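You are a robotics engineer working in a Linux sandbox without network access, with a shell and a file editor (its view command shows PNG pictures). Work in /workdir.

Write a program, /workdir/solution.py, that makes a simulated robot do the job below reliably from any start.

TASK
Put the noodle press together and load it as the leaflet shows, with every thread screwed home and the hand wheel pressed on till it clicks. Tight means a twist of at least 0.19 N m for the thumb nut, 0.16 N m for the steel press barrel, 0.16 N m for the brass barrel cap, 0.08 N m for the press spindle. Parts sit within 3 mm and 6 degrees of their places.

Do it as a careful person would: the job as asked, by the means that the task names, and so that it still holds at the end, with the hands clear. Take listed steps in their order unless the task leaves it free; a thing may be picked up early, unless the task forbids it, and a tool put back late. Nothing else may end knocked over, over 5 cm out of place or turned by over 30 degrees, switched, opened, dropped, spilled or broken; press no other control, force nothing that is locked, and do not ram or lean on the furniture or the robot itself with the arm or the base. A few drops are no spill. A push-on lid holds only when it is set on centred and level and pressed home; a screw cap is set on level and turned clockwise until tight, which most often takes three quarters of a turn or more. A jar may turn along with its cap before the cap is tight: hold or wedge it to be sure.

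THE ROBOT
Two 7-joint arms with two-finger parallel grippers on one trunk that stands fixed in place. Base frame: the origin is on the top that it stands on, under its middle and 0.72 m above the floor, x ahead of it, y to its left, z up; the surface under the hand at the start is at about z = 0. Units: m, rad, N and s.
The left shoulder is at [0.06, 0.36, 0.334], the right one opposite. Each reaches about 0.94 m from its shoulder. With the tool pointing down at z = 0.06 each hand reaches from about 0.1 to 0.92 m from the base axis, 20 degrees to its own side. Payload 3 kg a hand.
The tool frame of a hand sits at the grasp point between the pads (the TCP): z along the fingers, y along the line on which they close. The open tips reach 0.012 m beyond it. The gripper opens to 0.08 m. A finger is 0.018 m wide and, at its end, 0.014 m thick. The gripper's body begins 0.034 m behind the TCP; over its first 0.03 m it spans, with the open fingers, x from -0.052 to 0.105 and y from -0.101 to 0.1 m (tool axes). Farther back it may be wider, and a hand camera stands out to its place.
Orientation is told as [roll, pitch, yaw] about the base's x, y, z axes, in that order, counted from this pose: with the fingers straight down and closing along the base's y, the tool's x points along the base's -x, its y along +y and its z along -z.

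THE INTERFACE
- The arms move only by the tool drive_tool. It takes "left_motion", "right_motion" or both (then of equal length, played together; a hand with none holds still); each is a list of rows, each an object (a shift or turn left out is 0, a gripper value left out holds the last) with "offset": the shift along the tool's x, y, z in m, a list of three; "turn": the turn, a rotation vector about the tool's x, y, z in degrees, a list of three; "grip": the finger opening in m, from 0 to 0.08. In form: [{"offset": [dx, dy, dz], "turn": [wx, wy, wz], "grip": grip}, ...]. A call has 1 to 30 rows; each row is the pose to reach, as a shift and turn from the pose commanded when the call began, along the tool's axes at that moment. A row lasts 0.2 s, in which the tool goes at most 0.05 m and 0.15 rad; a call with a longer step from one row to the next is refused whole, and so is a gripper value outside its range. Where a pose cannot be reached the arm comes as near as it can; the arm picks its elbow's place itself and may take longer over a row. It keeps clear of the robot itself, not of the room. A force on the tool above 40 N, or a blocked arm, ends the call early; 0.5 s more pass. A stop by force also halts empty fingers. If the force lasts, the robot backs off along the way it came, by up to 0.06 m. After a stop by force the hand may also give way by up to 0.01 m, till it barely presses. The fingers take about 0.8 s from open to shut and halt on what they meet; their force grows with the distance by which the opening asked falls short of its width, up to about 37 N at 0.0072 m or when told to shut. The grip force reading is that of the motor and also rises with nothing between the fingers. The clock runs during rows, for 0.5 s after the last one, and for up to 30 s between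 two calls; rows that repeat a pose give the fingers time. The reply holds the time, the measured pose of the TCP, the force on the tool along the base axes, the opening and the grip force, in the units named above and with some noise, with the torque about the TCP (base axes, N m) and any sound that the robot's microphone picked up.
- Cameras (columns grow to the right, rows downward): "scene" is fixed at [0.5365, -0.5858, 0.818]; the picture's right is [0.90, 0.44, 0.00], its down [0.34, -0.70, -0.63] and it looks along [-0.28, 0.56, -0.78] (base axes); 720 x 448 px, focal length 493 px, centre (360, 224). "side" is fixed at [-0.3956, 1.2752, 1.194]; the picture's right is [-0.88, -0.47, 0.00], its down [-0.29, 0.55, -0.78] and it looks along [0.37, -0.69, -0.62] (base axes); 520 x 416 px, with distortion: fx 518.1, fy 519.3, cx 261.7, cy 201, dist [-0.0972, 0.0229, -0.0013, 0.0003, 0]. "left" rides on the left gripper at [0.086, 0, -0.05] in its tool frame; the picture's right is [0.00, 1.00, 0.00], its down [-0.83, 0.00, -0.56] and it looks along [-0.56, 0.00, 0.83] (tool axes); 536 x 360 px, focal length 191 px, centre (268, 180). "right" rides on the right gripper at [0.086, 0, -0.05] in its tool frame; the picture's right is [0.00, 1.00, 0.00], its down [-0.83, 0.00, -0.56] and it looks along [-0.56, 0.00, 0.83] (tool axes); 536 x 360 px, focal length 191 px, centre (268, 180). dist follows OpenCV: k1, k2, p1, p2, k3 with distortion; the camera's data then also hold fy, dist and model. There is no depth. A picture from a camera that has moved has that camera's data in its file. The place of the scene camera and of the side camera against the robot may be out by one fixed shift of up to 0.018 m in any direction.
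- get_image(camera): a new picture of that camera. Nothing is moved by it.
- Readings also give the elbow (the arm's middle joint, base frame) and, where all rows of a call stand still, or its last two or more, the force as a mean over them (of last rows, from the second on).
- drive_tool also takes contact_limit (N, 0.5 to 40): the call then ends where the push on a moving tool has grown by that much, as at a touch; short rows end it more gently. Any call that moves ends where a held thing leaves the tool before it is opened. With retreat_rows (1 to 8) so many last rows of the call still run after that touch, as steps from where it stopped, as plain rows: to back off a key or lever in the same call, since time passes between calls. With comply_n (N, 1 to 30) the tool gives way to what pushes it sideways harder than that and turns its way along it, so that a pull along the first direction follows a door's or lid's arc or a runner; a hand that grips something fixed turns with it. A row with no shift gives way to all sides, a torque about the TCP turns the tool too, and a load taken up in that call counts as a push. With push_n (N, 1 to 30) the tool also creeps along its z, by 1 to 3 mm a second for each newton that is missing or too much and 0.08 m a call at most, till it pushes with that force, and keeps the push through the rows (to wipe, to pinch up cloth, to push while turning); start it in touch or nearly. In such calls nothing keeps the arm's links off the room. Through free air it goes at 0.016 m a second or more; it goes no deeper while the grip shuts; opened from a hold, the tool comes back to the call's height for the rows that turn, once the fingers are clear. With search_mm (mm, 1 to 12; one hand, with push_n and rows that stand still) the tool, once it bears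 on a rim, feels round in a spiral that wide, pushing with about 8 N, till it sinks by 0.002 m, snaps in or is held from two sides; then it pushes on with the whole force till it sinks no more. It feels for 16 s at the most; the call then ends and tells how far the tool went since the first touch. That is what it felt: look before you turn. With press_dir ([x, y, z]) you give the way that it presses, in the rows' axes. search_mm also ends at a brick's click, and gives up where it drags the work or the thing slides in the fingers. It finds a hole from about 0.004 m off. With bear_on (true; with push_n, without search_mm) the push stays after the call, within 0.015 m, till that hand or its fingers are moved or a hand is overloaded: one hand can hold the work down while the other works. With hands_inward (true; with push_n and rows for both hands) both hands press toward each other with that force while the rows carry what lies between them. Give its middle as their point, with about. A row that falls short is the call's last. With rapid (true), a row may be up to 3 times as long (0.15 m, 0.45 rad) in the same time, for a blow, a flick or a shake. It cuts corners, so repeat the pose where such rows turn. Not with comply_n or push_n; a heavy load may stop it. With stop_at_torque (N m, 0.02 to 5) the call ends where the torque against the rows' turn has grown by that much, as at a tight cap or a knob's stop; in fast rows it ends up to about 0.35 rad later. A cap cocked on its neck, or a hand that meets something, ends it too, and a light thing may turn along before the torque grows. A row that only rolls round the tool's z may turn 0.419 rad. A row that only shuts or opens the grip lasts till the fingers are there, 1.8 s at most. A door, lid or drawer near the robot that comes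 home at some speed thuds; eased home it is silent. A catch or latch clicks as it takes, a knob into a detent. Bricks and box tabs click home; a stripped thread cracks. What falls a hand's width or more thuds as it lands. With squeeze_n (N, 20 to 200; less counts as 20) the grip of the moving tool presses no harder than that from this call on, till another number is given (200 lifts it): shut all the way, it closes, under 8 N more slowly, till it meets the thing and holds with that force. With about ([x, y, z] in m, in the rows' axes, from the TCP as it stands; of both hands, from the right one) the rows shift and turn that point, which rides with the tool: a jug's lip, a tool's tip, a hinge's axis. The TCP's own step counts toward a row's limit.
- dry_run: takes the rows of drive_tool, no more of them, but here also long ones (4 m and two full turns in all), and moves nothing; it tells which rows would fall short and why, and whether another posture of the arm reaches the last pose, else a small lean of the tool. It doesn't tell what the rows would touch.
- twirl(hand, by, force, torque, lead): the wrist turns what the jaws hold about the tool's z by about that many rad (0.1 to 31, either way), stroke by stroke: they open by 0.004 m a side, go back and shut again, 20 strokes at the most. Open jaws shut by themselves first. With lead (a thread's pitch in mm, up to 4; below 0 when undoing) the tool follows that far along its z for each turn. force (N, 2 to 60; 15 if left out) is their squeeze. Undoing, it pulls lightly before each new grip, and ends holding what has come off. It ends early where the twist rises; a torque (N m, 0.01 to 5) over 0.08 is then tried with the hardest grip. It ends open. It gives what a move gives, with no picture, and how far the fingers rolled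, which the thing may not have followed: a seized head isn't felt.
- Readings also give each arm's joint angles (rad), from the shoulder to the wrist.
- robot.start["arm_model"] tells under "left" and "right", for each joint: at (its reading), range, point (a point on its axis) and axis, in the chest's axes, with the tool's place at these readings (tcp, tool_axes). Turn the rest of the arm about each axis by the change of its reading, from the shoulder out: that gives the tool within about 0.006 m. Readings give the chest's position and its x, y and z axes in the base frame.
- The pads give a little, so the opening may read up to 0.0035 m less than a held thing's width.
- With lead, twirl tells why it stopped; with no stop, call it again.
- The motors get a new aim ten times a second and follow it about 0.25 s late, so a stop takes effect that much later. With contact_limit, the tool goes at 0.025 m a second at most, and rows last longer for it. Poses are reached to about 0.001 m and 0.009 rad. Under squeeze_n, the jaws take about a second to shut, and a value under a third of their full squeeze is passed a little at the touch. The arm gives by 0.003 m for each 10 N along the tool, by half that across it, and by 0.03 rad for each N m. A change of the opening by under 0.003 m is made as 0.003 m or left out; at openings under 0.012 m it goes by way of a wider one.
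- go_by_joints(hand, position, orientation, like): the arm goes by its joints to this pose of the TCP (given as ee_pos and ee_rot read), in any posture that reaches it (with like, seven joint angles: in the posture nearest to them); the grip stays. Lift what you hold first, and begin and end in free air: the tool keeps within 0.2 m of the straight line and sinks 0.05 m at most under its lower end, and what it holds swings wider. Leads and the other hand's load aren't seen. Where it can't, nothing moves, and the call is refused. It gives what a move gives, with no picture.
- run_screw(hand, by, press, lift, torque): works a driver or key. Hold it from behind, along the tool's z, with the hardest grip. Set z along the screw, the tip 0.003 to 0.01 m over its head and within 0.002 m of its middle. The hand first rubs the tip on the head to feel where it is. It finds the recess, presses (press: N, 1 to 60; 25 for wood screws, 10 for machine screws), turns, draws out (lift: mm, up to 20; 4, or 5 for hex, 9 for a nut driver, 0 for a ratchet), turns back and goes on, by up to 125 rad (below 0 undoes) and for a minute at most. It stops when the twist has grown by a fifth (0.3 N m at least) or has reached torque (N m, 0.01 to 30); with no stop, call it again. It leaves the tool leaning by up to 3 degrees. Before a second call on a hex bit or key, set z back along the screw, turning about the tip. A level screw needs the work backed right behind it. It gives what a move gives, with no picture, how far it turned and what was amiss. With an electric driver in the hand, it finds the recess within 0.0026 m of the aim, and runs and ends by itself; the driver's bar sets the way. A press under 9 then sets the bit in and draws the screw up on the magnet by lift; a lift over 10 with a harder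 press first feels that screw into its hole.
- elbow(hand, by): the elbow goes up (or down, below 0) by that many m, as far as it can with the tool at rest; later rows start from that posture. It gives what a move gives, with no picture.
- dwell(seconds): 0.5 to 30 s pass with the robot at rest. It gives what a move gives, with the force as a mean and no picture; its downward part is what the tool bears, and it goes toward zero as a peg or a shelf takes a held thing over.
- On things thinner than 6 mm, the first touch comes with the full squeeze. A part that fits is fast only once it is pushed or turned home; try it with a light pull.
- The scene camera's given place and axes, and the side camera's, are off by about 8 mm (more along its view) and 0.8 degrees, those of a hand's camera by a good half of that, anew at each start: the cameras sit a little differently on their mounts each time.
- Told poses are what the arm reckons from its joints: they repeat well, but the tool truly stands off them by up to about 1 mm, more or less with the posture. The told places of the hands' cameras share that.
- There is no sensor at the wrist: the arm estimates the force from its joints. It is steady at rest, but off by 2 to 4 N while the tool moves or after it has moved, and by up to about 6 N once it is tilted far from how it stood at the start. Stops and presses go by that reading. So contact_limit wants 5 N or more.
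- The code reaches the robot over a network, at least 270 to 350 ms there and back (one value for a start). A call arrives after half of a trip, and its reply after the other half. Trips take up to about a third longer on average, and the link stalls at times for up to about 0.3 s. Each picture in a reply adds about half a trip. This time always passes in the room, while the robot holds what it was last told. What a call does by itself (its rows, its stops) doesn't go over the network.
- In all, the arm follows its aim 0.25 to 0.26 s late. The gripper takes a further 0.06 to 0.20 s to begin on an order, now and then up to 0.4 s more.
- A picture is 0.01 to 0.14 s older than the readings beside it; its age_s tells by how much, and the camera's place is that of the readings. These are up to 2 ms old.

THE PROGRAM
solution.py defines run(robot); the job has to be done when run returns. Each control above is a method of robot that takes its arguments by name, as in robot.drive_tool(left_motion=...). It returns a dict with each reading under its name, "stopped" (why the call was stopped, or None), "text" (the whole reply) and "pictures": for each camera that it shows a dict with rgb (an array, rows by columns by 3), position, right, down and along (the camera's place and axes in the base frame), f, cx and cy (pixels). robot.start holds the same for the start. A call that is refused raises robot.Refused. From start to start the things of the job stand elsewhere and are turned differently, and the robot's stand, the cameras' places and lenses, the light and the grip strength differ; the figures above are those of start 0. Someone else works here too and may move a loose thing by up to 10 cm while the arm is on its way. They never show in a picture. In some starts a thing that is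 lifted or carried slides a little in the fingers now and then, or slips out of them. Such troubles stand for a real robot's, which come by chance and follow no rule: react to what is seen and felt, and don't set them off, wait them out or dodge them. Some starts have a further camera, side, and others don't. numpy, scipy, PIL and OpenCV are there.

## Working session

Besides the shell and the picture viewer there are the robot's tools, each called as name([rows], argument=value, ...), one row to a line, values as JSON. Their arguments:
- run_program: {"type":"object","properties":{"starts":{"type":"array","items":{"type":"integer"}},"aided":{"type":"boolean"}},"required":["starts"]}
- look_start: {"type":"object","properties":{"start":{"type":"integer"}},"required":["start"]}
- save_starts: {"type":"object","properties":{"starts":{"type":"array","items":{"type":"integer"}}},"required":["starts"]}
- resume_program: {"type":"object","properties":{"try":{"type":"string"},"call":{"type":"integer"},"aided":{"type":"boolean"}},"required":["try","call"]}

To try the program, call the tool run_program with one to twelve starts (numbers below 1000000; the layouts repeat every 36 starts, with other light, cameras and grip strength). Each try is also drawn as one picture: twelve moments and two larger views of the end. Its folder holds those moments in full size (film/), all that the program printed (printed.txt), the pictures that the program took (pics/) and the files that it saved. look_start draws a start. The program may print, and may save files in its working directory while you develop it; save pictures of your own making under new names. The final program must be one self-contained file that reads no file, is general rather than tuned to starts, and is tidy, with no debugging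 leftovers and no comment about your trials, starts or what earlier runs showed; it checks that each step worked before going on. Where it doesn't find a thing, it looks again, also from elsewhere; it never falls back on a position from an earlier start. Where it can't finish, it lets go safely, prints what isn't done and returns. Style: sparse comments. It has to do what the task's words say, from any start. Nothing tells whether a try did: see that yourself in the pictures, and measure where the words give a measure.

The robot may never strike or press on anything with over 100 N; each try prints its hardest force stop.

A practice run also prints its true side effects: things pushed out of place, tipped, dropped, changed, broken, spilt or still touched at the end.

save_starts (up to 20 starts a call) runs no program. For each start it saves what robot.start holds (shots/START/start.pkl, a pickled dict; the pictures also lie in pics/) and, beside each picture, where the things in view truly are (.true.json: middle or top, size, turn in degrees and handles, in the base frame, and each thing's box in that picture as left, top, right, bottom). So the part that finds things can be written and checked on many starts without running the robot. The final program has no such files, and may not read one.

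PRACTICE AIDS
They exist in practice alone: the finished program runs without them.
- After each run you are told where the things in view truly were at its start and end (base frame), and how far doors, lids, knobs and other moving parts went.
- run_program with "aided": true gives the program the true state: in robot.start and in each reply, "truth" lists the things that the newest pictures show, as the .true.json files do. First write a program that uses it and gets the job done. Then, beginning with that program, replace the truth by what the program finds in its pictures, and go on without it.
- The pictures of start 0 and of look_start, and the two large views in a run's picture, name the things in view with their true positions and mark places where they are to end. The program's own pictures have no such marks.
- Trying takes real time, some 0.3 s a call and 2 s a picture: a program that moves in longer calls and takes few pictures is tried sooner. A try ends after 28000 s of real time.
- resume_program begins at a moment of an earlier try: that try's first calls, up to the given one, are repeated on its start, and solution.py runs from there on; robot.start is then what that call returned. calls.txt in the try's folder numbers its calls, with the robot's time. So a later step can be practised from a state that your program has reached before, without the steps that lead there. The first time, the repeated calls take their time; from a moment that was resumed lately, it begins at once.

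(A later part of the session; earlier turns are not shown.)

```bash
cd /workdir && cat dev/kin.py dev/motion.py
```

```text
from collections import namedtuple
from itertools import combinations, islice, product

import cv2
import numpy as np
from scipy.spatial.transform import Rotation

UP = np.array([0.0, 0.0, 1.0])
DOWN = np.diag([-1.0, 1.0, -1.0])
MIRROR = np.diag([1.0, -1.0, 1.0])
UPPER, FORE, CRANK, WRIST, HAND = 0.316, 0.384, 0.0825, 0.088, 0.207
POLE = np.linspace([-0.015, 0.0, 0.06], [-0.17, 0.0, 0.86], 20)
FOOT = np.array([[0, 0, -0.29, 0.078], [0, 0, -0.21, 0.066], [0, 0, -0.14, 0.06], [0, 0, -0.07, 0.06],
                 *([x, y, -0.315, 0.055] for x in (-0.04, -0.1) for y in (-0.042, 0.042))])
PARKED = np.array([-0.85, -0.25, 0, 2.45, 0, 0.94, -0.8])
RESTS = np.array([[-0.25, 0, 2.36, 0, 1.03], [-0.25, 0, 2.0, 0, 1.39]])


def turn(axis, angle):
    """Rotation matrices about x (0), y (1) or z (2) for an array of angles."""
    angle = np.asarray(angle, float)
    out = np.zeros(angle.shape + (3, 3))
    i, j = (axis + 1) % 3, (axis + 2) % 3
    out[..., axis, axis] = 1
    out[..., i, i] = out[..., j, j] = np.cos(angle)
    out[..., j, i] = np.sin(angle)
    out[..., i, j] = -np.sin(angle)
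    return out


class Chain:
    def __init__(self, side, start):
        model = start['arm_model'][side]
        self.flip = MIRROR if side == 'left' else np.eye(3)
        self.shoulder = np.array(start['chest position']) + model['point'][0]
        self.low, self.high = np.array(model['range']).T

    def frames(self, q):
        q = np.atleast_2d(q)
        upper = turn(2, q[:, 0]) @ turn(1, q[:, 1]) @ turn(2, q[:, 2])
        elbow = upper @ [CRANK, 0, UPPER]
        fore = upper @ turn(1, q[:, 3])
        wrist = elbow + fore @ [-CRANK, 0, FORE]
        roll = fore @ turn(2, q[:, 4])
        head = roll @ turn(1, q[:, 5])
        tool = head @ turn(2, q[:, 6])
        tcp = wrist + head @ [-WRIST, 0, HAND]
        return upper, elbow, fore, wrist, roll, head, tool, tcp

    def postures(self, p, R, q7):
        """The upper arm's axes and the last four joints that give a pose, for those values of the last that can."""
        head = R @ turn(2, -q7)
        wrist = p - head @ [-WRIST, 0, HAND]
        a, b = np.hypot(UPPER, CRANK), np.hypot(FORE, CRANK)
        bend = ((wrist ** 2).sum(1) - a * a - b * b) / (2 * a * b)
        q4 = np.arctan2(CRANK, UPPER) + np.arctan2(CRANK, FORE) + np.arccos(np.clip(bend, -1, 1))
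        v = turn(1, -q4) @ [CRANK, 0, UPPER] + [-CRANK, 0, FORE]
        seen = np.einsum('nji,nj->ni', head, wrist)
        sine = -seen[:, 1] / v[:, 0]
        ok = (abs(bend) < 1) & (abs(sine) < 1)
        head, q4, q7, v, seen, sine = (x[ok] for x in (head, q4, q7, v, seen, sine))
        q5 = np.arcsin(sine)
        q6 = wrap(np.arctan2(v[:, 0] * np.cos(q5), v[:, 2]) - np.arctan2(seen[:, 0], seen[:, 2]) - 1.3) + 1.3
        return head @ turn(1, -q6) @ turn(2, -q5) @ turn(1, -q4), np.stack([q4, q5, q6, q7], 1)

    def solve(self, p, R):
        """Postures within the joint ranges that give a pose, among them those with the elbow's plane upright."""
        p, R = self.flip @ (p - self.shoulder), self.flip @ R @ self.flip
        u, last = self.postures(p, R, np.arange(self.low[6], self.high[6], 0.05))
        tip, q7 = u[:, 2, 1], last[:, 3]
        i = np.flatnonzero((tip[:-1] * tip[1:] < 0) & (np.diff(q7) < 0.06))
        u, last = (np.concatenate(x) for x in zip((u, last), self.postures(p, R, q7[i] + 0.05 * tip[i] / (tip[i] - tip[i + 1]))))
        out = np.concatenate([np.c_[np.arctan2(s * u[:, 1, 2], s * u[:, 0, 2]), s * np.arccos(np.clip(u[:, 2, 2], -1, 1)),
                                    np.arctan2(s * u[:, 2, 1], -s * u[:, 2, 0]), last] for s in (1, -1)])
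        return out[((out > self.low) & (out < self.high)).all(1)]


def wrap(angle):
    return (angle + np.pi) % (2 * np.pi) - np.pi


def down(yaw):
    return turn(2, yaw) @ DOWN


def unit(v):
    return np.asarray(v, float) / np.linalg.norm(v)


def lean(direction, angle):
    """The rotation that tips the vertical toward a level direction."""
    return Rotation.from_rotvec(angle * unit(np.cross(UP, direction))).as_matrix()


def angle_between(A, B):
    return np.arccos(np.clip(((A * B).sum((-1, -2)) - 1) / 2, -1, 1))


def block(*planes):
    """A convex block as ten planes (normal, distance)."""
    return np.resize(np.array(planes, float), (10, 4))


def prism(points, yaw=0.0, *cuts):
    """An upright eight-sided block round some points."""
    a = yaw + np.arange(8) * np.pi / 4
    normals = np.vstack([np.c_[np.cos(a), np.sin(a), 0 * a], UP])
    return block(*np.c_[normals, (np.asarray(points) @ normals.T).max(0)], *cuts)


def clearance(blocks, centres, radii):
    """The least gap between convex blocks and each set of balls, up to 0.06."""
    gap, blocks = np.full(centres.shape[:-2], 0.06), np.reshape(blocks, (-1, 10, 4))
    low, high = centres.reshape(-1, 3).min(0), centres.reshape(-1, 3).max(0)
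    least = (blocks[..., :3] @ (high + low) - abs(blocks[..., :3]) @ (high - low)) / 2 - blocks[..., 3]
    for planes in blocks[least.max(1) < 0.06 + np.max(radii)]:
        distance = (centres @ planes[:, :3].T - planes[:, 3]).max(-1) - radii
        gap = np.minimum(gap, distance.min(-1))
    return gap


def ball_gap(centres, radii, others, other_radii):
    apart = np.linalg.norm(centres[..., :, None, :] - others[..., None, :, :], axis=-1)
    return (apart - radii[:, None] - other_radii).min((-1, -2))


def hand_balls(opening):
    """Balls (x, y, z, radius) that cover the hand, in the tool's axes."""
    balls = [(x, y, -0.048, 0.014) for x in (-0.008, 0.008) for y in np.linspace(-0.088, 0.088, 11)]
    balls += [(0, y, -0.072, 0.032) for y in np.linspace(-0.072, 0.072, 7)]
    balls += [(0, y, -0.125, 0.045) for y in (-0.045, 0, 0.045)] + [(0, 0, -0.17, 0.05)]
    balls += [(0.088, 0, -0.054, 0.024), (0.06, 0, -0.07, 0.016), (-0.032, 0, -0.054, 0.02)]
    for s in (-1, 1):
        balls += [(x, s * (opening / 2 + y), z, r) for x in (-0.004, 0.004)
                  for y, z, r in ((0.007, 0.005, 0.007), (0.008, -0.005, 0.008), (0.014, -0.022, 0.012))]
    return np.array(balls)


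def hand_gap(p, R, blocks, balls):
    return clearance(blocks, p[..., None, :] + balls[:, :3] @ R.swapaxes(-1, -2), balls[:, 3])


def picture_axes(picture):
    return Rotation.from_matrix(np.stack([picture[k] for k in ('right', 'down', 'along')], 1)).as_matrix()


def mounting(shots):
    """From (picture, p, R): the camera's place and axes on the tool, and the shift and skew of the pose readings."""
    axes, places = np.array([picture_axes(x[0]) for x in shots]), np.array([x[0]['position'] - x[1] for x in shots])
    R, skew = np.array([x[2] for x in shots]), np.eye(3)
    for _ in range(12):
        mount = Rotation.from_matrix((skew @ R).swapaxes(1, 2) @ axes).mean().as_matrix()
        skew = Rotation.from_matrix(axes @ (R @ mount).swapaxes(1, 2)).mean().as_matrix()
    slopes = np.vstack([np.c_[skew @ x, np.eye(3)] for x in R] + [np.diag([0, 0, 0, 0.1, 0.1, 1])[3:]])
    solved = np.linalg.lstsq(slopes, np.r_[places.ravel(), 0, 0, 0], rcond=None)[0]
    return (solved[:3], mount), solved[3:], skew


def straight(p0, R0, p1, R1, speed=0.22):
    """The poses, one to a row, along a straight line."""
    twist = Rotation.from_matrix(R0.T @ R1).as_rotvec()
    count = int(max(np.linalg.norm(p1 - p0) / (0.2 * speed), np.linalg.norm(twist) / 0.13)) + 1
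    return [(p0 + (p1 - p0) * f, R0 @ Rotation.from_rotvec(twist * f).as_matrix()) for f in np.arange(1, count + 1) / count]


class Setback(Exception):
    pass


class Arm(Chain):
    def __init__(self, bot, side):
        super().__init__(side, bot.robot.start)
        self.bot, self.side = bot, side
        self.outward = 1 if side == 'left' else -1
        self.shift, self.skew, self.mount, self.lens = np.zeros(3), np.eye(3), None, Lens()
        self.held, self.hold, self.load, self.failures = None, None, np.zeros((0, 4)), 0

    def reading(self, name):
        return np.array(self.bot.last[f'{self.side}_{name}'])

    p = property(lambda self: self.reading('ee_pos') + self.shift)
    R = property(lambda self: self.skew @ Rotation.from_euler('xyz', self.reading('ee_rot')).as_matrix() @ DOWN)
    q = property(lambda self: self.reading('joint angles'))
    force = property(lambda self: self.reading('wrist_force'))
    opening = property(lambda self: float(self.reading('opening')))
    twin = property(lambda self: next(arm for arm in self.bot.arms if arm is not self))

    def poses(self, Q):
        tool, tcp = self.frames(Q)[6:]
        return tcp @ self.flip + self.shoulder, self.flip @ tool @ self.flip

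    def balls(self, Q):
        """Balls that cover the arm: 12 for its foot and upper arm, 5 for its forearm, 4 for its wrist, 6 for its hand."""
        Q = np.atleast_2d(Q)
        upper, elbow, fore, wrist, roll, head, tool, tcp = self.frames(Q)
        across, bend = 0.07 * turn(2, Q[:, 0])[:, :, 1], elbow - CRANK * fore[:, :, 0]
        crown = wrist - WRIST * head[:, :, 0]
        parts = [(0 * elbow + foot[:3], foot[3]) for foot in FOOT]
        parts += [(across, 0.06), (-across, 0.06), (0.11 * upper[:, :, 2], 0.06), (0.22 * upper[:, :, 2], 0.06)]
        parts += [(elbow, 0.1)] + [(bend + (wrist - bend) * f, 0.062) for f in (0.25, 0.45, 0.65, 0.85)]
        parts += [(wrist, 0.058), (wrist - 0.07 * self.outward * roll[:, :, 1], 0.055),
                  (crown - 0.035 * head[:, :, 2], 0.05), (crown + 0.03 * head[:, :, 2], 0.05)]
        parts += [(tcp + tool @ np.array(at), r) for at, r in (
            ((0, -0.07, -0.07), 0.036), ((0, 0, -0.09), 0.045), ((0, 0.07, -0.07), 0.036),
            ((0.088, 0, -0.054), 0.024), ((0, -0.04, -0.005), 0.018), ((0, 0.04, -0.005), 0.018))]
        centres, radii = zip(*parts)
        return np.stack(centres, 1) @ self.flip + self.shoulder, np.array(radii)

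    def gaps(self, Q, blocks, twin_q):
        """The least gap to the robot's own body, and that of the arm's links to the room."""
        centres, radii = self.balls(Q)
        own = ball_gap(centres[:, 17:], radii[17:], centres[:, :12], radii[:12])
        others, other_radii = self.twin.balls(twin_q)
        others, other_radii = np.vstack([others[0], POLE]), np.r_[other_radii + 0.028, np.full(len(POLE), 0.04)]
        own = np.minimum(own, ball_gap(centres[:, 10:], radii[10:], others, other_radii))
        return own, clearance(blocks, centres[:, 13:21], radii[13:21])

    def strain(self, Q, blocks):
        """A cost for each posture: low in the middle of the joints' ranges and away from everything."""
        margin = np.minimum(Q - self.low, self.high - Q)
        own, room = self.gaps(Q, blocks, PARKED)
        cost = 2 * (np.clip(1 - margin / [0.3, 0.3, 0.3, 0.2, 0.3, 0.3, 0.5], 0, 1) ** 2).sum(1)
        cost += abs(Q[:, 2]) + 0.6 * abs(Q[:, 4]) + 0.5 * np.clip(abs(Q[:, 0]) - 1.8, 0, 9) + 3 * np.clip(0.9 - Q[:, 3], 0, 9)
        cost += 4 * np.clip(1 - own / 0.05, 0, 9) ** 2 + 4 * np.clip(1 - room / 0.04, 0, 9) ** 2
        return np.where((own > 0.005) & (room > 0.005) & (margin.min(1) > 0.02), cost, np.inf)

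    def posture(self, poses, blocks):
        """The best posture for the first pose from which the following ones are reached smoothly, and its cost."""
        later = None
        for p, R in reversed(poses):
            Q = self.solve(p, R)
            Q = Q[(abs(Q[:, 2]) < 1.3) & (abs(Q[:, 4]) < 1.45)]
            cost = self.strain(Q, blocks) if len(Q) else np.zeros(0)
            if later is not None and len(Q):
                step = np.linalg.norm(Q[:, None] - later[0], axis=-1)
                cost = (np.maximum(cost[:, None], later[1]) + np.where(step > 1.2, np.inf, 0.5 * step)).min(1)
            later = Q[cost < np.inf], cost[cost < np.inf]
            if not len(later[0]):
                return None, np.inf
        return later[0][later[1].argmin()], later[1].min()

    def rows(self, poses):
        p0, R0, twist, rows = self.p, self.R, np.zeros(3), []
        for p, R in poses:
            short = Rotation.from_matrix(R0.T @ R).as_rotvec()
            long = short * (1 - 2 * np.pi / max(np.linalg.norm(short), 1e-9))
            twist = min(short, long, key=lambda way: np.linalg.norm(way - twist))
            rows.append({'offset': list(R0.T @ (p - p0)), 'turn': list(np.degrees(twist))})
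        return rows

    def reaches(self, poses):
        picked = [poses[i] for i in np.unique(np.linspace(0, len(poses) - 1, 30).round().astype(int))]
        try:
            return 'every row is in reach' in self.bot.ask('dry_run', **{self.side + '_motion': self.rows(picked)})
        except self.bot.robot.Refused:
            return False

    def play(self, rows, **options):
        stopped = self.bot.call('drive_tool', **{self.side + '_motion': rows}, **options)['stopped']
        if self.held and 'left the tool' in (stopped or ''):
            self.lose()
        return stopped

    def drive(self, poses, grip=None, **options):
        """Plays poses as rows; tells whether the tool got to the last."""
        while poses:
            rows, (p, R), poses = self.rows(poses[:20]), poses[:20][-1], poses[20:]
            if grip is not None:
                rows = [dict(row, grip=float(grip)) for row in rows]
            if self.play(rows, **options) or np.linalg.norm(self.p - p) > 0.005 or angle_between(self.R, R) > 0.02 + 0.03 * (not poses):
                return False
        return True

    def line(self, p=None, R=None, speed=0.22, rest=0, **options):
        poses = straight(self.p, self.R, self.p if p is None else p, self.R if R is None else R, speed)
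        return self.drive(poses + poses[-1:] * rest, **options)

    def move(self, *pose, **options):
        if not self.line(*pose, **options):
            raise Setback(f'the {self.side} hand did not get where it was sent')

    def roll(self, angle):
        count = int(abs(angle) / 0.35) + 1
        if self.play([{'turn': [0, 0, np.degrees(angle) * min(i + 1, count) / count]} for i in range(count + 1)]):
            raise Setback(f'the {self.side} hand could not roll')

    def carry(self, part, *hold):
        """Notes what the hand holds, with its place and axes in the tool's."""
        self.held, self.hold, self.load = part, hold, np.zeros((0, 4))
        if part:
            points = Thing(part.name, *hold).cloud()
            self.load = np.insert(points[::len(points) // 40 + 1], 3, 0.015 if part.name == 'dish' else 0.001, axis=1)

    def lose(self):
        part = self.held
        part.p, part.sure = (self.p + self.R @ self.hold[0]) * [1, 1, 0], False
        self.carry(None)
        raise Setback('it is not in the fingers')

    def grip(self, opening, **options):
        self.play([{'grip': float(np.clip(opening, 0, 0.08))}], **options)

    def swing(self, q0, q1, start):
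        """The tool's poses, one to a row, while the joints go evenly from q0 to q1."""
        p, R = self.poses(np.linspace(q0, q1, 200))
        fade = np.linspace(1, 0, 200)[:, None]
        p = p + (start[0] - p[0]) * fade
        R = Rotation.from_rotvec(Rotation.from_matrix(start[1] @ R[0].T).as_rotvec() * fade).as_matrix() @ R
        way = np.cumsum(np.maximum(np.linalg.norm(np.diff(p, axis=0), axis=1) / 0.04, angle_between(R[1:], R[:-1]) / 0.11))
        picked = np.searchsorted(way, np.linspace(0, way[-1], int(way[-1]) + 2)[1:] - 1e-9) + 1
        return [(p[i], R[i]) for i in picked]

    def sweep_gap(self, q0, q1, blocks):
        """The least gap to the room on an even way between two postures; 0 if that comes near the robot itself."""
        Q = np.linspace(q0, q1, int(abs(q1 - q0).max() / 0.05) + 4)
        own, room = self.gaps(Q, blocks, self.twin.q)
        if own.min() < min(own[0], own[-1], 0.02) - 0.005:
            return 0
        return min(hand_gap(*self.poses(Q), blocks, np.vstack([hand_balls(self.opening), self.load])).min(), room.min())

    def lifted(self, q, p, R):
        """(height, posture) as the tool rises from a pose, as far as it can."""
        out = []
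        for height in (0, 0.025, 0.05, 0.08, 0.11, 0.15, 0.2, 0.25):
            Q = self.solve(p + height * UP, R)
            Q = Q[abs(Q - q)[:, 3:].max(1) < 0.8]
            cost = 0.3 * np.linalg.norm(Q - q, axis=1) + self.strain(Q, []) if len(Q) else np.array([np.inf])
            if cost.min() == np.inf:
                break
            q = Q[cost.argmin()]
            out.append((height, q))
        return out or [(0, q)]

    def routes(self, goal, blocks):
        """Ways to a posture, each as legs of poses: rise, swing (by way of a rest posture if need be), sink."""
        p, R = (x[0] for x in self.poses(goal))
        starts, ends = self.lifted(self.q, self.p, self.R), self.lifted(goal, p, R)
        pairs = sorted(((a, b) for a in starts for b in ends), key=lambda pair: pair[0][0] ** 1.3 + pair[1][0] ** 1.3)
        for rest, gap in ((None, 0.02), (RESTS[0], 0.012), (RESTS[1], 0.012), (None, 0.005), (RESTS[0], 0.003)):
            if rest is None:
                vias, (a, b) = [], next(((a, b) for a, b in pairs if self.sweep_gap(a[1], b[1], blocks) > gap), (None, None))
            else:
                vias = [np.r_[np.clip(x[0], -1.0, 1.0), rest, x[6]] for x in (starts[-1][1], goal)]
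                a = next((a for a in starts if self.sweep_gap(a[1], vias[0], blocks) > gap), None)
                b = next((b for b in ends if self.sweep_gap(vias[1], b[1], blocks) > gap), None)
            if a and b and (not vias or self.sweep_gap(*vias, blocks) > gap):
                (rise, q), (sink, end) = a, b
                legs = [straight(self.p, self.R, self.p + rise * UP, self.R)] if rise else []
                for stop in vias + [end]:
                    legs.append(self.swing(q, stop, legs[-1][-1] if legs else (self.p, self.R)))
                    q = stop
                yield legs + [straight(*legs[-1][-1], p, R)] * bool(sink)

    def travel(self, goal, blocks, then=(), grip=None):
        """Goes to a posture's pose, if the poses that are to follow are in reach as well."""
        for legs in self.routes(goal, blocks):
            if self.reaches(sum(legs, []) + list(then)):
                if not all(self.drive(leg, grip=grip if leg is legs[-1] else None) for leg in legs):
                    raise Setback(f'the {self.side} arm was held up on its way')
                return True
        return False
```

```bash
cd /workdir && cat dev/vision.py dev/shapes.py
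```

```text
class Lathe:
    """A turned solid from its outline of (radius, height) in mm; a single pair is only a drawn circle."""

    def __init__(self, *outline, at=(0, 0), smooth=()):
        self.outline, self.at = np.array(outline, float) / 1000, np.r_[at, 0] / 1000
        radius, height = self.outline.T
        self.low = self.at + [-radius.max(), -radius.max(), height.min()]
        self.high = self.at + [radius.max(), radius.max(), height.max()]
        self.section = np.zeros((int(np.ptp(height) / 2e-4) + 3, int(radius.max() / 2e-4) + 3), np.uint8)
        cv2.fillPoly(self.section, [np.round((self.outline - [0, height.min()]) / 2e-4 + [0, 1]).astype(np.int32)], 1)
        self.section = cv2.erode(self.section, np.ones((3, 3), np.uint8)) > 0
        points, tangents = [], []
        for i, (r, z) in enumerate(self.outline):
            if r > 0 and i not in smooth:
                a = np.linspace(0, 2 * np.pi, 4 * int(3 + r / 0.0019), endpoint=False)
                points.append(np.c_[r * np.cos(a), r * np.sin(a), 0 * a + z] + self.at)
                tangents.append(np.c_[-np.sin(a), np.cos(a), 0 * a])
        self.creases = np.vstack(points), np.vstack(tangents)
        a = np.arange(16) * np.pi / 8
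        self.skin = self.at + np.array([[r * np.cos(b), r * np.sin(b), z] for b in a
                                        for r, z in (self.outline + np.roll(self.outline, 1, 0)) / 2])

    def inside(self, points):
        row = np.round((points[..., 2] - self.low[2]) / 2e-4 + 1).astype(int)
        column = np.round(np.hypot(points[..., 0] - self.at[0], points[..., 1] - self.at[1]) / 2e-4).astype(int)
        return self.section[row.clip(0, len(self.section) - 1), column.clip(0, self.section.shape[1] - 1)]

    def edges(self, eye):
        out, eye = [self.creases], eye - self.at
        for (r0, z0), (r1, z1) in zip(self.outline, self.outline[1:]):
            if z1 - z0 > 0.0025 and r0 > 0:
                cosine = (r0 + (r1 - r0) / (z1 - z0) * (eye[2] - z0)) / max(np.hypot(eye[0], eye[1]), 1e-6)
                for a in np.arctan2(eye[1], eye[0]) + np.arccos(cosine) * np.array([-1, 1]) if abs(cosine) < 1 else ():
                    out.append(stroke(self.at + [r0 * np.cos(a), r0 * np.sin(a), z0],
                                      self.at + [r1 * np.cos(a), r1 * np.sin(a), z1]))
        return [np.vstack(x) for x in zip(*out)]


class Block:
    """A box in mm from its half widths and heights, with a square hole of some half width from above."""

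    def __init__(self, half, bottom, top, at=(0, 0), hole=0.0):
        self.at, self.hole = np.r_[at, 0] / 1000, hole / 1000
        self.low = self.at + np.r_[-half[0], -half[1], bottom] / 1000
        self.high = self.at + np.r_[half[0], half[1], top] / 1000
        lines = []
        for size in [half] + [(hole, hole)] * bool(hole):
            corners = np.array([[1, 1, 0], [-1, 1, 0], [-1, -1, 0], [1, -1, 0]]) * np.r_[size, 0] / 1000 + self.at
            for a, b in zip(corners, np.roll(corners, 1, 0)):
                lines.append(stroke(a + self.high[2] * UP, b + self.high[2] * UP))
                if size is half:
                    lines.append(stroke(a + self.low[2] * UP, b + self.low[2] * UP))
                    lines.append(stroke(a + self.low[2] * UP, a + self.high[2] * UP))
        self.creases = [np.vstack(x) for x in zip(*lines)]
        self.skin = 0.8 * self.creases[0][::4] * [1, 1, 0] + 0.2 * self.at + self.high[2] * UP

    def inside(self, points):
        within = ((points > self.low + 2e-4) & (points < self.high - 2e-4)).all(-1)
        return within & (abs(points - self.at)[..., :2].max(-1) > self.hole + 2e-4) if self.hole else within

    def edges(self, eye):
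        return self.creases


class Ramp:
    """A sheet in mm that rises along x from its front edge."""

    def __init__(self, half, depth, top):
        self.low, self.high = np.array([0, -half, 0]) / 1000, np.array([depth, half, top]) / 1000
        corners = np.array([[0, -half, 0], [0, half, 0], [depth, half, top], [depth, -half, top]]) / 1000
        self.creases = [np.vstack(x) for x in zip(*map(stroke, corners, np.roll(corners, 1, 0)))]
        self.skin = 0.98 * self.creases[0][::8] + 0.02 * corners.mean(0)

    def inside(self, points):
        return points[..., 2] < points[..., 0] * self.high[2] / self.high[0] - 5e-4

    def edges(self, eye):
        return self.creases


def stroke(a, b):
    count = int(np.linalg.norm(b - a) / 0.00243) + 1
    return a + (b - a) * (np.arange(count)[:, None] + 0.5) / count, np.tile(unit(b - a), (count, 1))


class Thing:
    """A shape at a pose; `free` holds the shifts and turns that a fit may give it, each as large as is likely."""

    def __init__(self, name, p, R=np.eye(3), shape=None):
        self.name, self.shape = name, shape or SHAPES[name]
        self.p, self.R, self.sure = np.array(p, float), np.array(R, float), True
        self.free = ON_TABLE if name in ANGULAR or self.lying else ON_TABLE[:2]

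    yaw = property(lambda self: np.arctan2(self.R[1, 0], self.R[0, 0]))
    axis = property(lambda self: self.R[:, 2])
    tilt = property(lambda self: np.arccos(np.clip(self.R[2, 2], -1, 1)))
    lying = property(lambda self: abs(self.R[2, 2]) < 0.85)
    middle = property(lambda self: self.at((self.shape[0].low + self.shape[0].high) / 2))

    def at(self, local):
        return self.p + np.asarray(local, float) @ self.R.T

    def cloud(self):
        return self.at(np.vstack([solid.creases[0] for solid in self.shape]))

    def blocks(self):
        if self.name == 'leaflet':
            slope = unit(self.R @ np.cross(self.shape[0].high * [1, 0, 1], [0, 1, 0]))
            return [prism(self.cloud(), self.yaw, np.r_[slope, slope @ self.p])]
        return [prism(self.at(solid.creases[0]), self.yaw) for solid in self.shape]

    def covers(self, other):
        return np.linalg.norm(self.middle - other.middle) < 0.3 and clearance(self.blocks(), other.middle[None], 0) < 0.002

    def moved(self, twist):
        self.p = self.p + twist[:3]
        self.R = Rotation.from_rotvec(twist[3:]).as_matrix() @ self.R

    def hides(self, points, eye):
        points, eye = (points - self.p) @ self.R, (eye - self.p) @ self.R
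        length = np.linalg.norm(eye - points, axis=1)
        rays = (eye - points) / length[:, None] + 1e-12
        hidden = np.zeros(len(points), bool)
        for solid in self.shape:
            a, b = (solid.low - points) / rays, (solid.high - points) / rays
            enter, leave = np.minimum(a, b).max(1).clip(3e-4), np.minimum(np.maximum(a, b).min(1), length)
            hit = np.flatnonzero((leave > enter) & ~hidden)
            steps = np.linspace(enter[hit], leave[hit], 40, axis=1)
            hidden[hit] = solid.inside(points[hit, None] + steps[..., None] * rays[hit, None]).any(1)
        return hidden

    def visible(self, eye, others=(), framed=None):
        edges = [solid.edges((eye - self.p) @ self.R) for solid in self.shape]
        points, tangents = (np.vstack(x) for x in zip(*edges))
        points, tangents = self.at(points), tangents @ self.R.T
        keep = framed(points) if framed else np.ones(len(points), bool)
        for thing in (self, *others):
            keep[keep] = ~thing.hides(points[keep], eye)
        return points[keep], tangents[keep]

    def colours(self, view, others=()):
        """The logarithms of the colours that a view shows on the thing, against those of the table."""
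        points = self.at(np.vstack([solid.skin for solid in self.shape]))
        points = points[view.shows(points)]
        for thing in (self, *view.fingers, *others):
            points = points[~thing.hides(points, view.eye)]
        pixels = np.round(view.project(points)).astype(int)
        return np.log((view.rgb[pixels[:, 1], pixels[:, 0]] + 10.0) / (view.lens.grey + 10))

    def outline(self, view, others=()):
        """Points on the edges that a view can see, with the edges' normals in the picture."""
        points, tangents = self.visible(view.eye, (*view.fingers, *others), view.shows)
        along = view.project(points + 1e-4 * tangents) - view.project(points)
        length = np.linalg.norm(along, axis=1)
        keep = length > 0.3e-4 * view.f / np.linalg.norm(points - view.eye, axis=1)
        return points[keep], (along[:, ::-1] * [-1, 1])[keep] / length[keep, None]


class Lens:
    """How a camera truly sits against its told place: a shift and a turn along the picture's axes."""

    def __init__(self):
        self.error, self.grey, self.tuned = np.zeros(6), np.ones(3), False


class View:
    def __init__(self, picture, lens, mount=None, opening=0.08):
        self.rgb, self.lens = picture['rgb'], lens
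        self.f, self.centre = picture['f'], np.array([picture['cx'], picture['cy']]) - 0.5
        self.told = np.array(picture['position'])
        self.told_axes = picture_axes(picture)
        self.fingers = ()
        if mount is not None:
            self.R = self.told_axes @ mount[1].T
            self.p = self.told - self.R @ mount[0]
            self.fingers = (Thing('fingers', self.p, self.R, finger_shape(opening * 1000)),)
        self.soft = cv2.GaussianBlur(np.sqrt(self.rgb.astype(np.float32) + 12), (0, 0), 0.7)
        gx, gy = (cv2.Sobel(self.soft, cv2.CV_32F, *order, scale=1 / 8) for order in ((1, 0), (0, 1)))
        power = (gx * gx + gy * gy).sum(2)
        self.noise = max(float(np.sqrt(np.percentile(power, 30))), 0.015)
        scale = cv2.dilate(power, np.ones((3, 3), np.uint8)) + (3 * self.noise + 0.03) ** 2
        grain = np.dstack([(gx * gx - gy * gy).sum(2) / scale, 2 * (gx * gy).sum(2) / scale])
        self.grain = cv2.GaussianBlur(grain, (0, 0), 0.5)

    eye = property(lambda self: self.told + self.told_axes @ self.lens.error[:3])
    axes = property(lambda self: self.told_axes @ Rotation.from_rotvec(self.lens.error[3:]).as_matrix())

    def project(self, points):
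        local = (points - self.eye) @ self.axes
        return self.centre + self.f * local[..., :2] / local[..., 2:].clip(1e-3)

    def shows(self, points, border=4):
        pixels = self.project(points)
        return ((pixels > border) & (pixels < np.array(self.rgb.shape[1::-1]) - 1 - border)).all(-1)

    def rays(self, pixels):
        rays = np.concatenate([(pixels - self.centre) / self.f, np.ones_like(pixels[..., :1])], -1) @ self.axes.T
        return rays / np.linalg.norm(rays, axis=-1, keepdims=True)

    def sharpness(self, z):
        """For each pixel, how finely it shows a level plane; 0 on the fingers and at the picture's rim."""
        rows, columns = self.rgb.shape[:2]
        rays = self.rays(np.dstack(np.meshgrid(np.arange(3.5, columns, 8), np.arange(3.5, rows, 8))))
        fine = rays[..., 2].clip(None, 0) ** 4 * (0.3 / max(self.eye[2] - z, 0.1)) ** 2 / (rays @ self.axes[:, 2])
        fine = cv2.resize(fine.astype(np.float32), (columns, rows))
        for hand in self.fingers:
            for solid in hand.shape:
                cv2.fillConvexPoly(fine, cv2.convexHull(self.project(hand.at(solid.creases[0])).astype(np.int32)), 0)
        return cv2.erode(fine, np.ones((7, 7), np.uint8), borderValue=0)

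    def plain(self):
        """1 where the picture shows bare table: no edges and the table's colour."""
        red, green, blue = cv2.split(np.log(self.soft ** 2 / (self.lens.grey + 12).astype(np.float32)))
        smooth = cv2.blur(cv2.magnitude(*cv2.split(self.grain)), (3, 3)) < 0.3
        return (smooth & (abs(red - green) < 0.12) & (abs(green - blue) < 0.15) & (green > -0.65)).astype(np.float32)

    def pixel_size(self, point):
        return (point - self.eye) @ self.axes[:, 2] / self.f

    def lens_levers(self, points, lever):
        return -np.c_[lever @ self.told_axes, np.cross(points - self.eye, lever) @ self.axes]

    def offsets(self, points, normals, reach):
        """How far along each normal the picture's nearest clear edge lies, and how clear it is."""
        steps = np.arange(-reach - 1.5, reach + 1.6, 0.5)
        pixels = self.project(points)[:, None] + steps[:, None] * normals[:, None]
        aside = (normals[:, ::-1] * [1, -1])[:, None]
        profile = sum(sample(self.soft, pixels + k * aside) for k in (-0.8, 0, 0.8)) / 3
        slope = np.linalg.norm(profile[:, 2:] - profile[:, :-2], axis=2)
        before, here, after, steps = slope[:, :-2], slope[:, 1:-1], slope[:, 2:], steps[2:-2]
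        clear = here ** 2 / (here ** 2 + (3 * self.noise + 0.05) ** 2)
        worth = ((here >= before) & (here > after)) * clear * here ** 0.3 * np.exp(-0.7 * (steps / reach) ** 2)
        rows, best = np.arange(len(points)), worth.argmax(1)
        a, b, c = before[rows, best], here[rows, best], after[rows, best]
        offset = steps[best] + 0.25 * ((a - c) / np.minimum(a - 2 * b + c, -1e-6)).clip(-1, 1)
        return offset, clear[rows, best] * (worth[rows, best] > 0)


def sample(image, pixels):
    pixels = np.asarray(pixels, np.float32)
    flat = pixels.reshape(len(pixels), -1, 2)
    values = cv2.remap(image, flat, None, cv2.INTER_LINEAR, borderMode=cv2.BORDER_REPLICATE)
    return values.reshape(pixels.shape[:-1] + image.shape[2:])


def finger_shape(opening):
    return [Block((24, 102), -60, -34)] + [
        Block((11, half), low, high, at=(0, s * (opening / 2 + middle))) for s in (-1, 1)
        for half, middle, low, high in ((8, 7, -10, 13.5), (10, 14, -24, -10), (14, 15, -45, -24))]


def pulls(thing, view, others, reach):
    """For each edge point: its pull in pixels, its weight, and how the picture moves along the normal with it."""
    points, normals = thing.outline(view, others)
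    if len(points) < 8:
        return None
    offset, weight = view.offsets(points, normals, reach)
    local = (points - view.eye) @ view.axes
    lever = np.c_[normals, -(normals * local[:, :2]).sum(1) / local[:, 2]] * view.f / local[:, 2:]
    return points, offset, weight, lever @ view.axes.T


def adjust(things, views, others=(), reaches=(3, 2, 1.5, 1.5), lenses=()):
    """Draws the things' edges onto those of the pictures, moving the things and the given lenses."""
    sizes = [len(thing.free) for thing in things] + [6] * len(lenses)
    slots = [slice(end - size, end) for size, end in zip(sizes, np.cumsum(sizes))]
    total = np.zeros(sum(sizes))
    for slot, lens in zip(slots[len(things):], lenses):
        total[slot] = lens.error / LENS_SPREAD
    for reach in reaches:
        rows, wanted, weights = [], [], []
        for view in views:
            for thing, slot in zip(things, slots):
                found = pulls(thing, view, [x for x in others if x is not thing], reach)
                if found is None:
                    continue
                points, offset, weight, lever = found
                row = np.zeros((len(points), len(total)))
                row[:, slot] = np.c_[lever, np.cross(points - thing.p, lever)] @ thing.free.T
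                if view.lens in lenses:
                    row[:, slots[len(things) + lenses.index(view.lens)]] = view.lens_levers(points, lever) * LENS_SPREAD
                rows.append(row), wanted.append(offset), weights.append(weight)
        if not rows:
            return
        rows, wanted, weights = np.vstack(rows), np.concatenate(wanted), np.concatenate(weights)
        step = np.zeros(len(total))
        for _ in range(6):
            weighted = rows.T * weights / (1 + ((rows @ step - wanted) / (0.3 * reach)) ** 2)
            step = np.linalg.solve(weighted @ rows + np.eye(len(total)), weighted @ wanted - total)
        total += step
        for thing, slot in zip(things, slots):
            thing.moved(step[slot] @ thing.free)
        for slot, lens in zip(slots[len(things):], lenses):
            lens.error = total[slot] * LENS_SPREAD


def agreement(thing, views, others=(), shifts=np.zeros((1, 3)), most=400):
    """How well the pictures' edges run along the thing's, for each of some shifts of it: about 0 to 0.8."""
    total, count = np.zeros(len(shifts)), 0
    for view in views:
        points, normals = thing.outline(view, others)
        if len(points) < 8:
            continue
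        keep = np.linspace(0, len(points) - 1, min(most, len(points))).astype(int)
        points, (nx, ny) = points[keep], normals[keep].T
        grain = sample(view.grain, view.project(points[:, None] + shifts))
        weight = len(normals) / view.pixel_size(thing.p)
        total += weight * np.einsum('nsk,nk->s', grain, np.c_[nx * nx - ny * ny, 2 * nx * ny]) / len(points)
        count += weight
    return total / max(count, 1e-9)


def grid(first, second, radius, step):
    a = np.arange(-int(radius / step), int(radius / step) + 1) * step
    u, v = (x.ravel() for x in np.meshgrid(a, a))
    keep = np.hypot(u, v) <= radius
    return u[keep, None] * first + v[keep, None] * second


def search(thing, views, radius, turns=(0.0,), others=()):
    """Slides and turns a thing over the table to where it fits best; gives the agreement there."""
    step = max(1.2 * min(view.pixel_size(thing.p) for view in views), radius / 25)
    shifts = grid(*np.eye(3)[:2], radius, step)
    R, best = thing.R, (-1.0, 0, thing.R)
    for angle in turns:
        thing.R = turn(2, angle) @ R
        score = agreement(thing, views, others, shifts, 120)
        if score.max() > best[0]:
            best = score.max(), shifts[score.argmax()], thing.R
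    thing.p, thing.R = thing.p + best[1], best[2]
    adjust([thing], views, others)
    return agreement(thing, views, others)[0]


ON_TABLE = np.array([[0.01, 0, 0, 0, 0, 0], [0, 0.01, 0, 0, 0, 0], [0, 0, 0, 0, 0, 0.2]])
LENS_SPREAD = np.array([0.004, 0.004, 0.005, 0.007, 0.007, 0.007])
ANGULAR = ('base', 'bridge', 'rack', 'leg', 'leaflet')
SPAN = 0.068
SHAPES = {
    'base': [Block((83, 50.5), 0, 10), Lathe((34.3, 10), (38.2, 10), (38.2, 13.2), (34.3, 13.2)),
             *(Block((11.3, 11.3), 10, 30, at=(x, 0), hole=7.3) for x in (-68, 68))],
    'leaflet': [Ramp(210, 218, 242)],
    'rack': [Block((75, 24), 0, 5), *(Block((13.8, 13.8), 5, 22, at=(x, 0), hole=9.1) for x in (-50, 0, 50))],
    'dish': [Lathe((0, 0), (33, 0), (44, 16), (44, 22), (41, 22), (41, 16.3), (30.6, 4.3), (0, 4.3))],
    'leg': [Block((7, 7), 0, 63), Lathe((0, 63), (4, 63), (4, 85.5), (0, 85.5))],
    'bridge': [Lathe((18, 0), (32, 0), (32, 9), (25.5, 9), (25.5, 19.5), (22.7, 19.5), (22.7, 9), (18, 9)),
               *(Block((27, 13), 0, 9, at=(x, 0)) for x in (-56, 56)), *(Lathe((4.4, 9), at=(x, 0)) for x in (-68, 68))],
    'nut': [Lathe((4.1, 0), (8, 0), (8, 5), (13.15, 5), (13.15, 15), (4.1, 15))],
    'die': [Lathe((0, 0), (22, 0), (22, 7.5), (0, 7.5))],
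    'ring': [Lathe((18.6, 0), (22, 0), (22, 7.5), (18.6, 7.5))],
    'barrel': [Lathe((18.5, 0), (29, 0), (29, 17.3), (22.6, 17.3), (22.6, 64), (19.9, 64), (18.5, 62.2), smooth=(0,))],
    'dough': [Lathe((0, 0), (15, 0), (16.8, 2.5), (16.8, 31.3), (14.7, 34), (0, 34), smooth=(1, 3))],
    'piston': [Lathe((0, 0), (18, 0), (18, 11.2), (7.9, 11.2), (7.9, 21.8), (0, 21.8))],
    'cap': [Lathe((6.3, 0), (27, 0), (27, 15.6), (11.9, 15.6), (11.9, 26), (7.1, 26), (6.3, 24.4), smooth=(0,))],
    'spindle': [Lathe((0, 0), (5.7, 0), (5.7, 36.3), (12.1, 36.3), (12.1, 47.8), (3.6, 47.8), (3.6, 59), (0, 59), smooth=(2, 5))],
    'wheel': [Lathe((0, 0), (26.3, 0), (26.3, 14.5), (8.2, 17), (0, 17))],
}
# How well a thing's edges usually show, and its colour against the table: log red/green, green/blue and brightness.
LOOKS = {'base': (0.38, 0, 0.01, 0.05), 'leaflet': (0.45, 0.04, 0.05, 0.17), 'rack': (0.35, 0.22, 0.28, -0.35),
         'dish': (0.5, -0.31, 0.48, -0.31), 'leg': (0.35, 0, 0, 0), 'bridge': (0.45, -0.29, -0.22, -0.35),
         'nut': (0.55, 0.23, 0.69, -0.28), 'die': (0.66, 0.22, 0.69, -0.23), 'ring': (0.6, 0.82, 0.12, -0.55),
         'barrel': (0.4, 0, 0, -0.16), 'dough': (0.46, 0.035, 0.07, 0.4), 'piston': (0.46, 0.24, 0.32, -0.19),
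         'cap': (0.53, 0.24, 0.77, -0.36), 'spindle': (0.27, 0, 0, -0.24), 'wheel': (0.5, 0.01, 0.19, -0.67)}
TURNS = {'leaflet': np.radians(np.arange(-10, 11)), 'base': np.arange(60) * np.pi / 60, 'rack': np.arange(60) * np.pi / 60,
         'bridge': np.arange(48) * np.pi / 48}
# The tilts in degrees at which a part comes to rest, other than upright.
LIES = {'leg': (90,), 'nut': (90, 180), 'barrel': (98, 180), 'dough': (90,), 'piston': (90, 134, 180), 'cap': (90, 180),
        'spindle': (80, 97), 'wheel': (90, 180)}


def resting(name, point, tilt=0, yaw=0.0):
    """A thing that rests at some tilt with its middle over a point."""
    thing = Thing(name, [0, 0, 0], turn(2, yaw) @ turn(1, np.radians(tilt)))
    thing.p = point - np.r_[thing.middle[:2], thing.cloud()[:, 2].min()] if tilt else np.array(point, float)
    return thing
```

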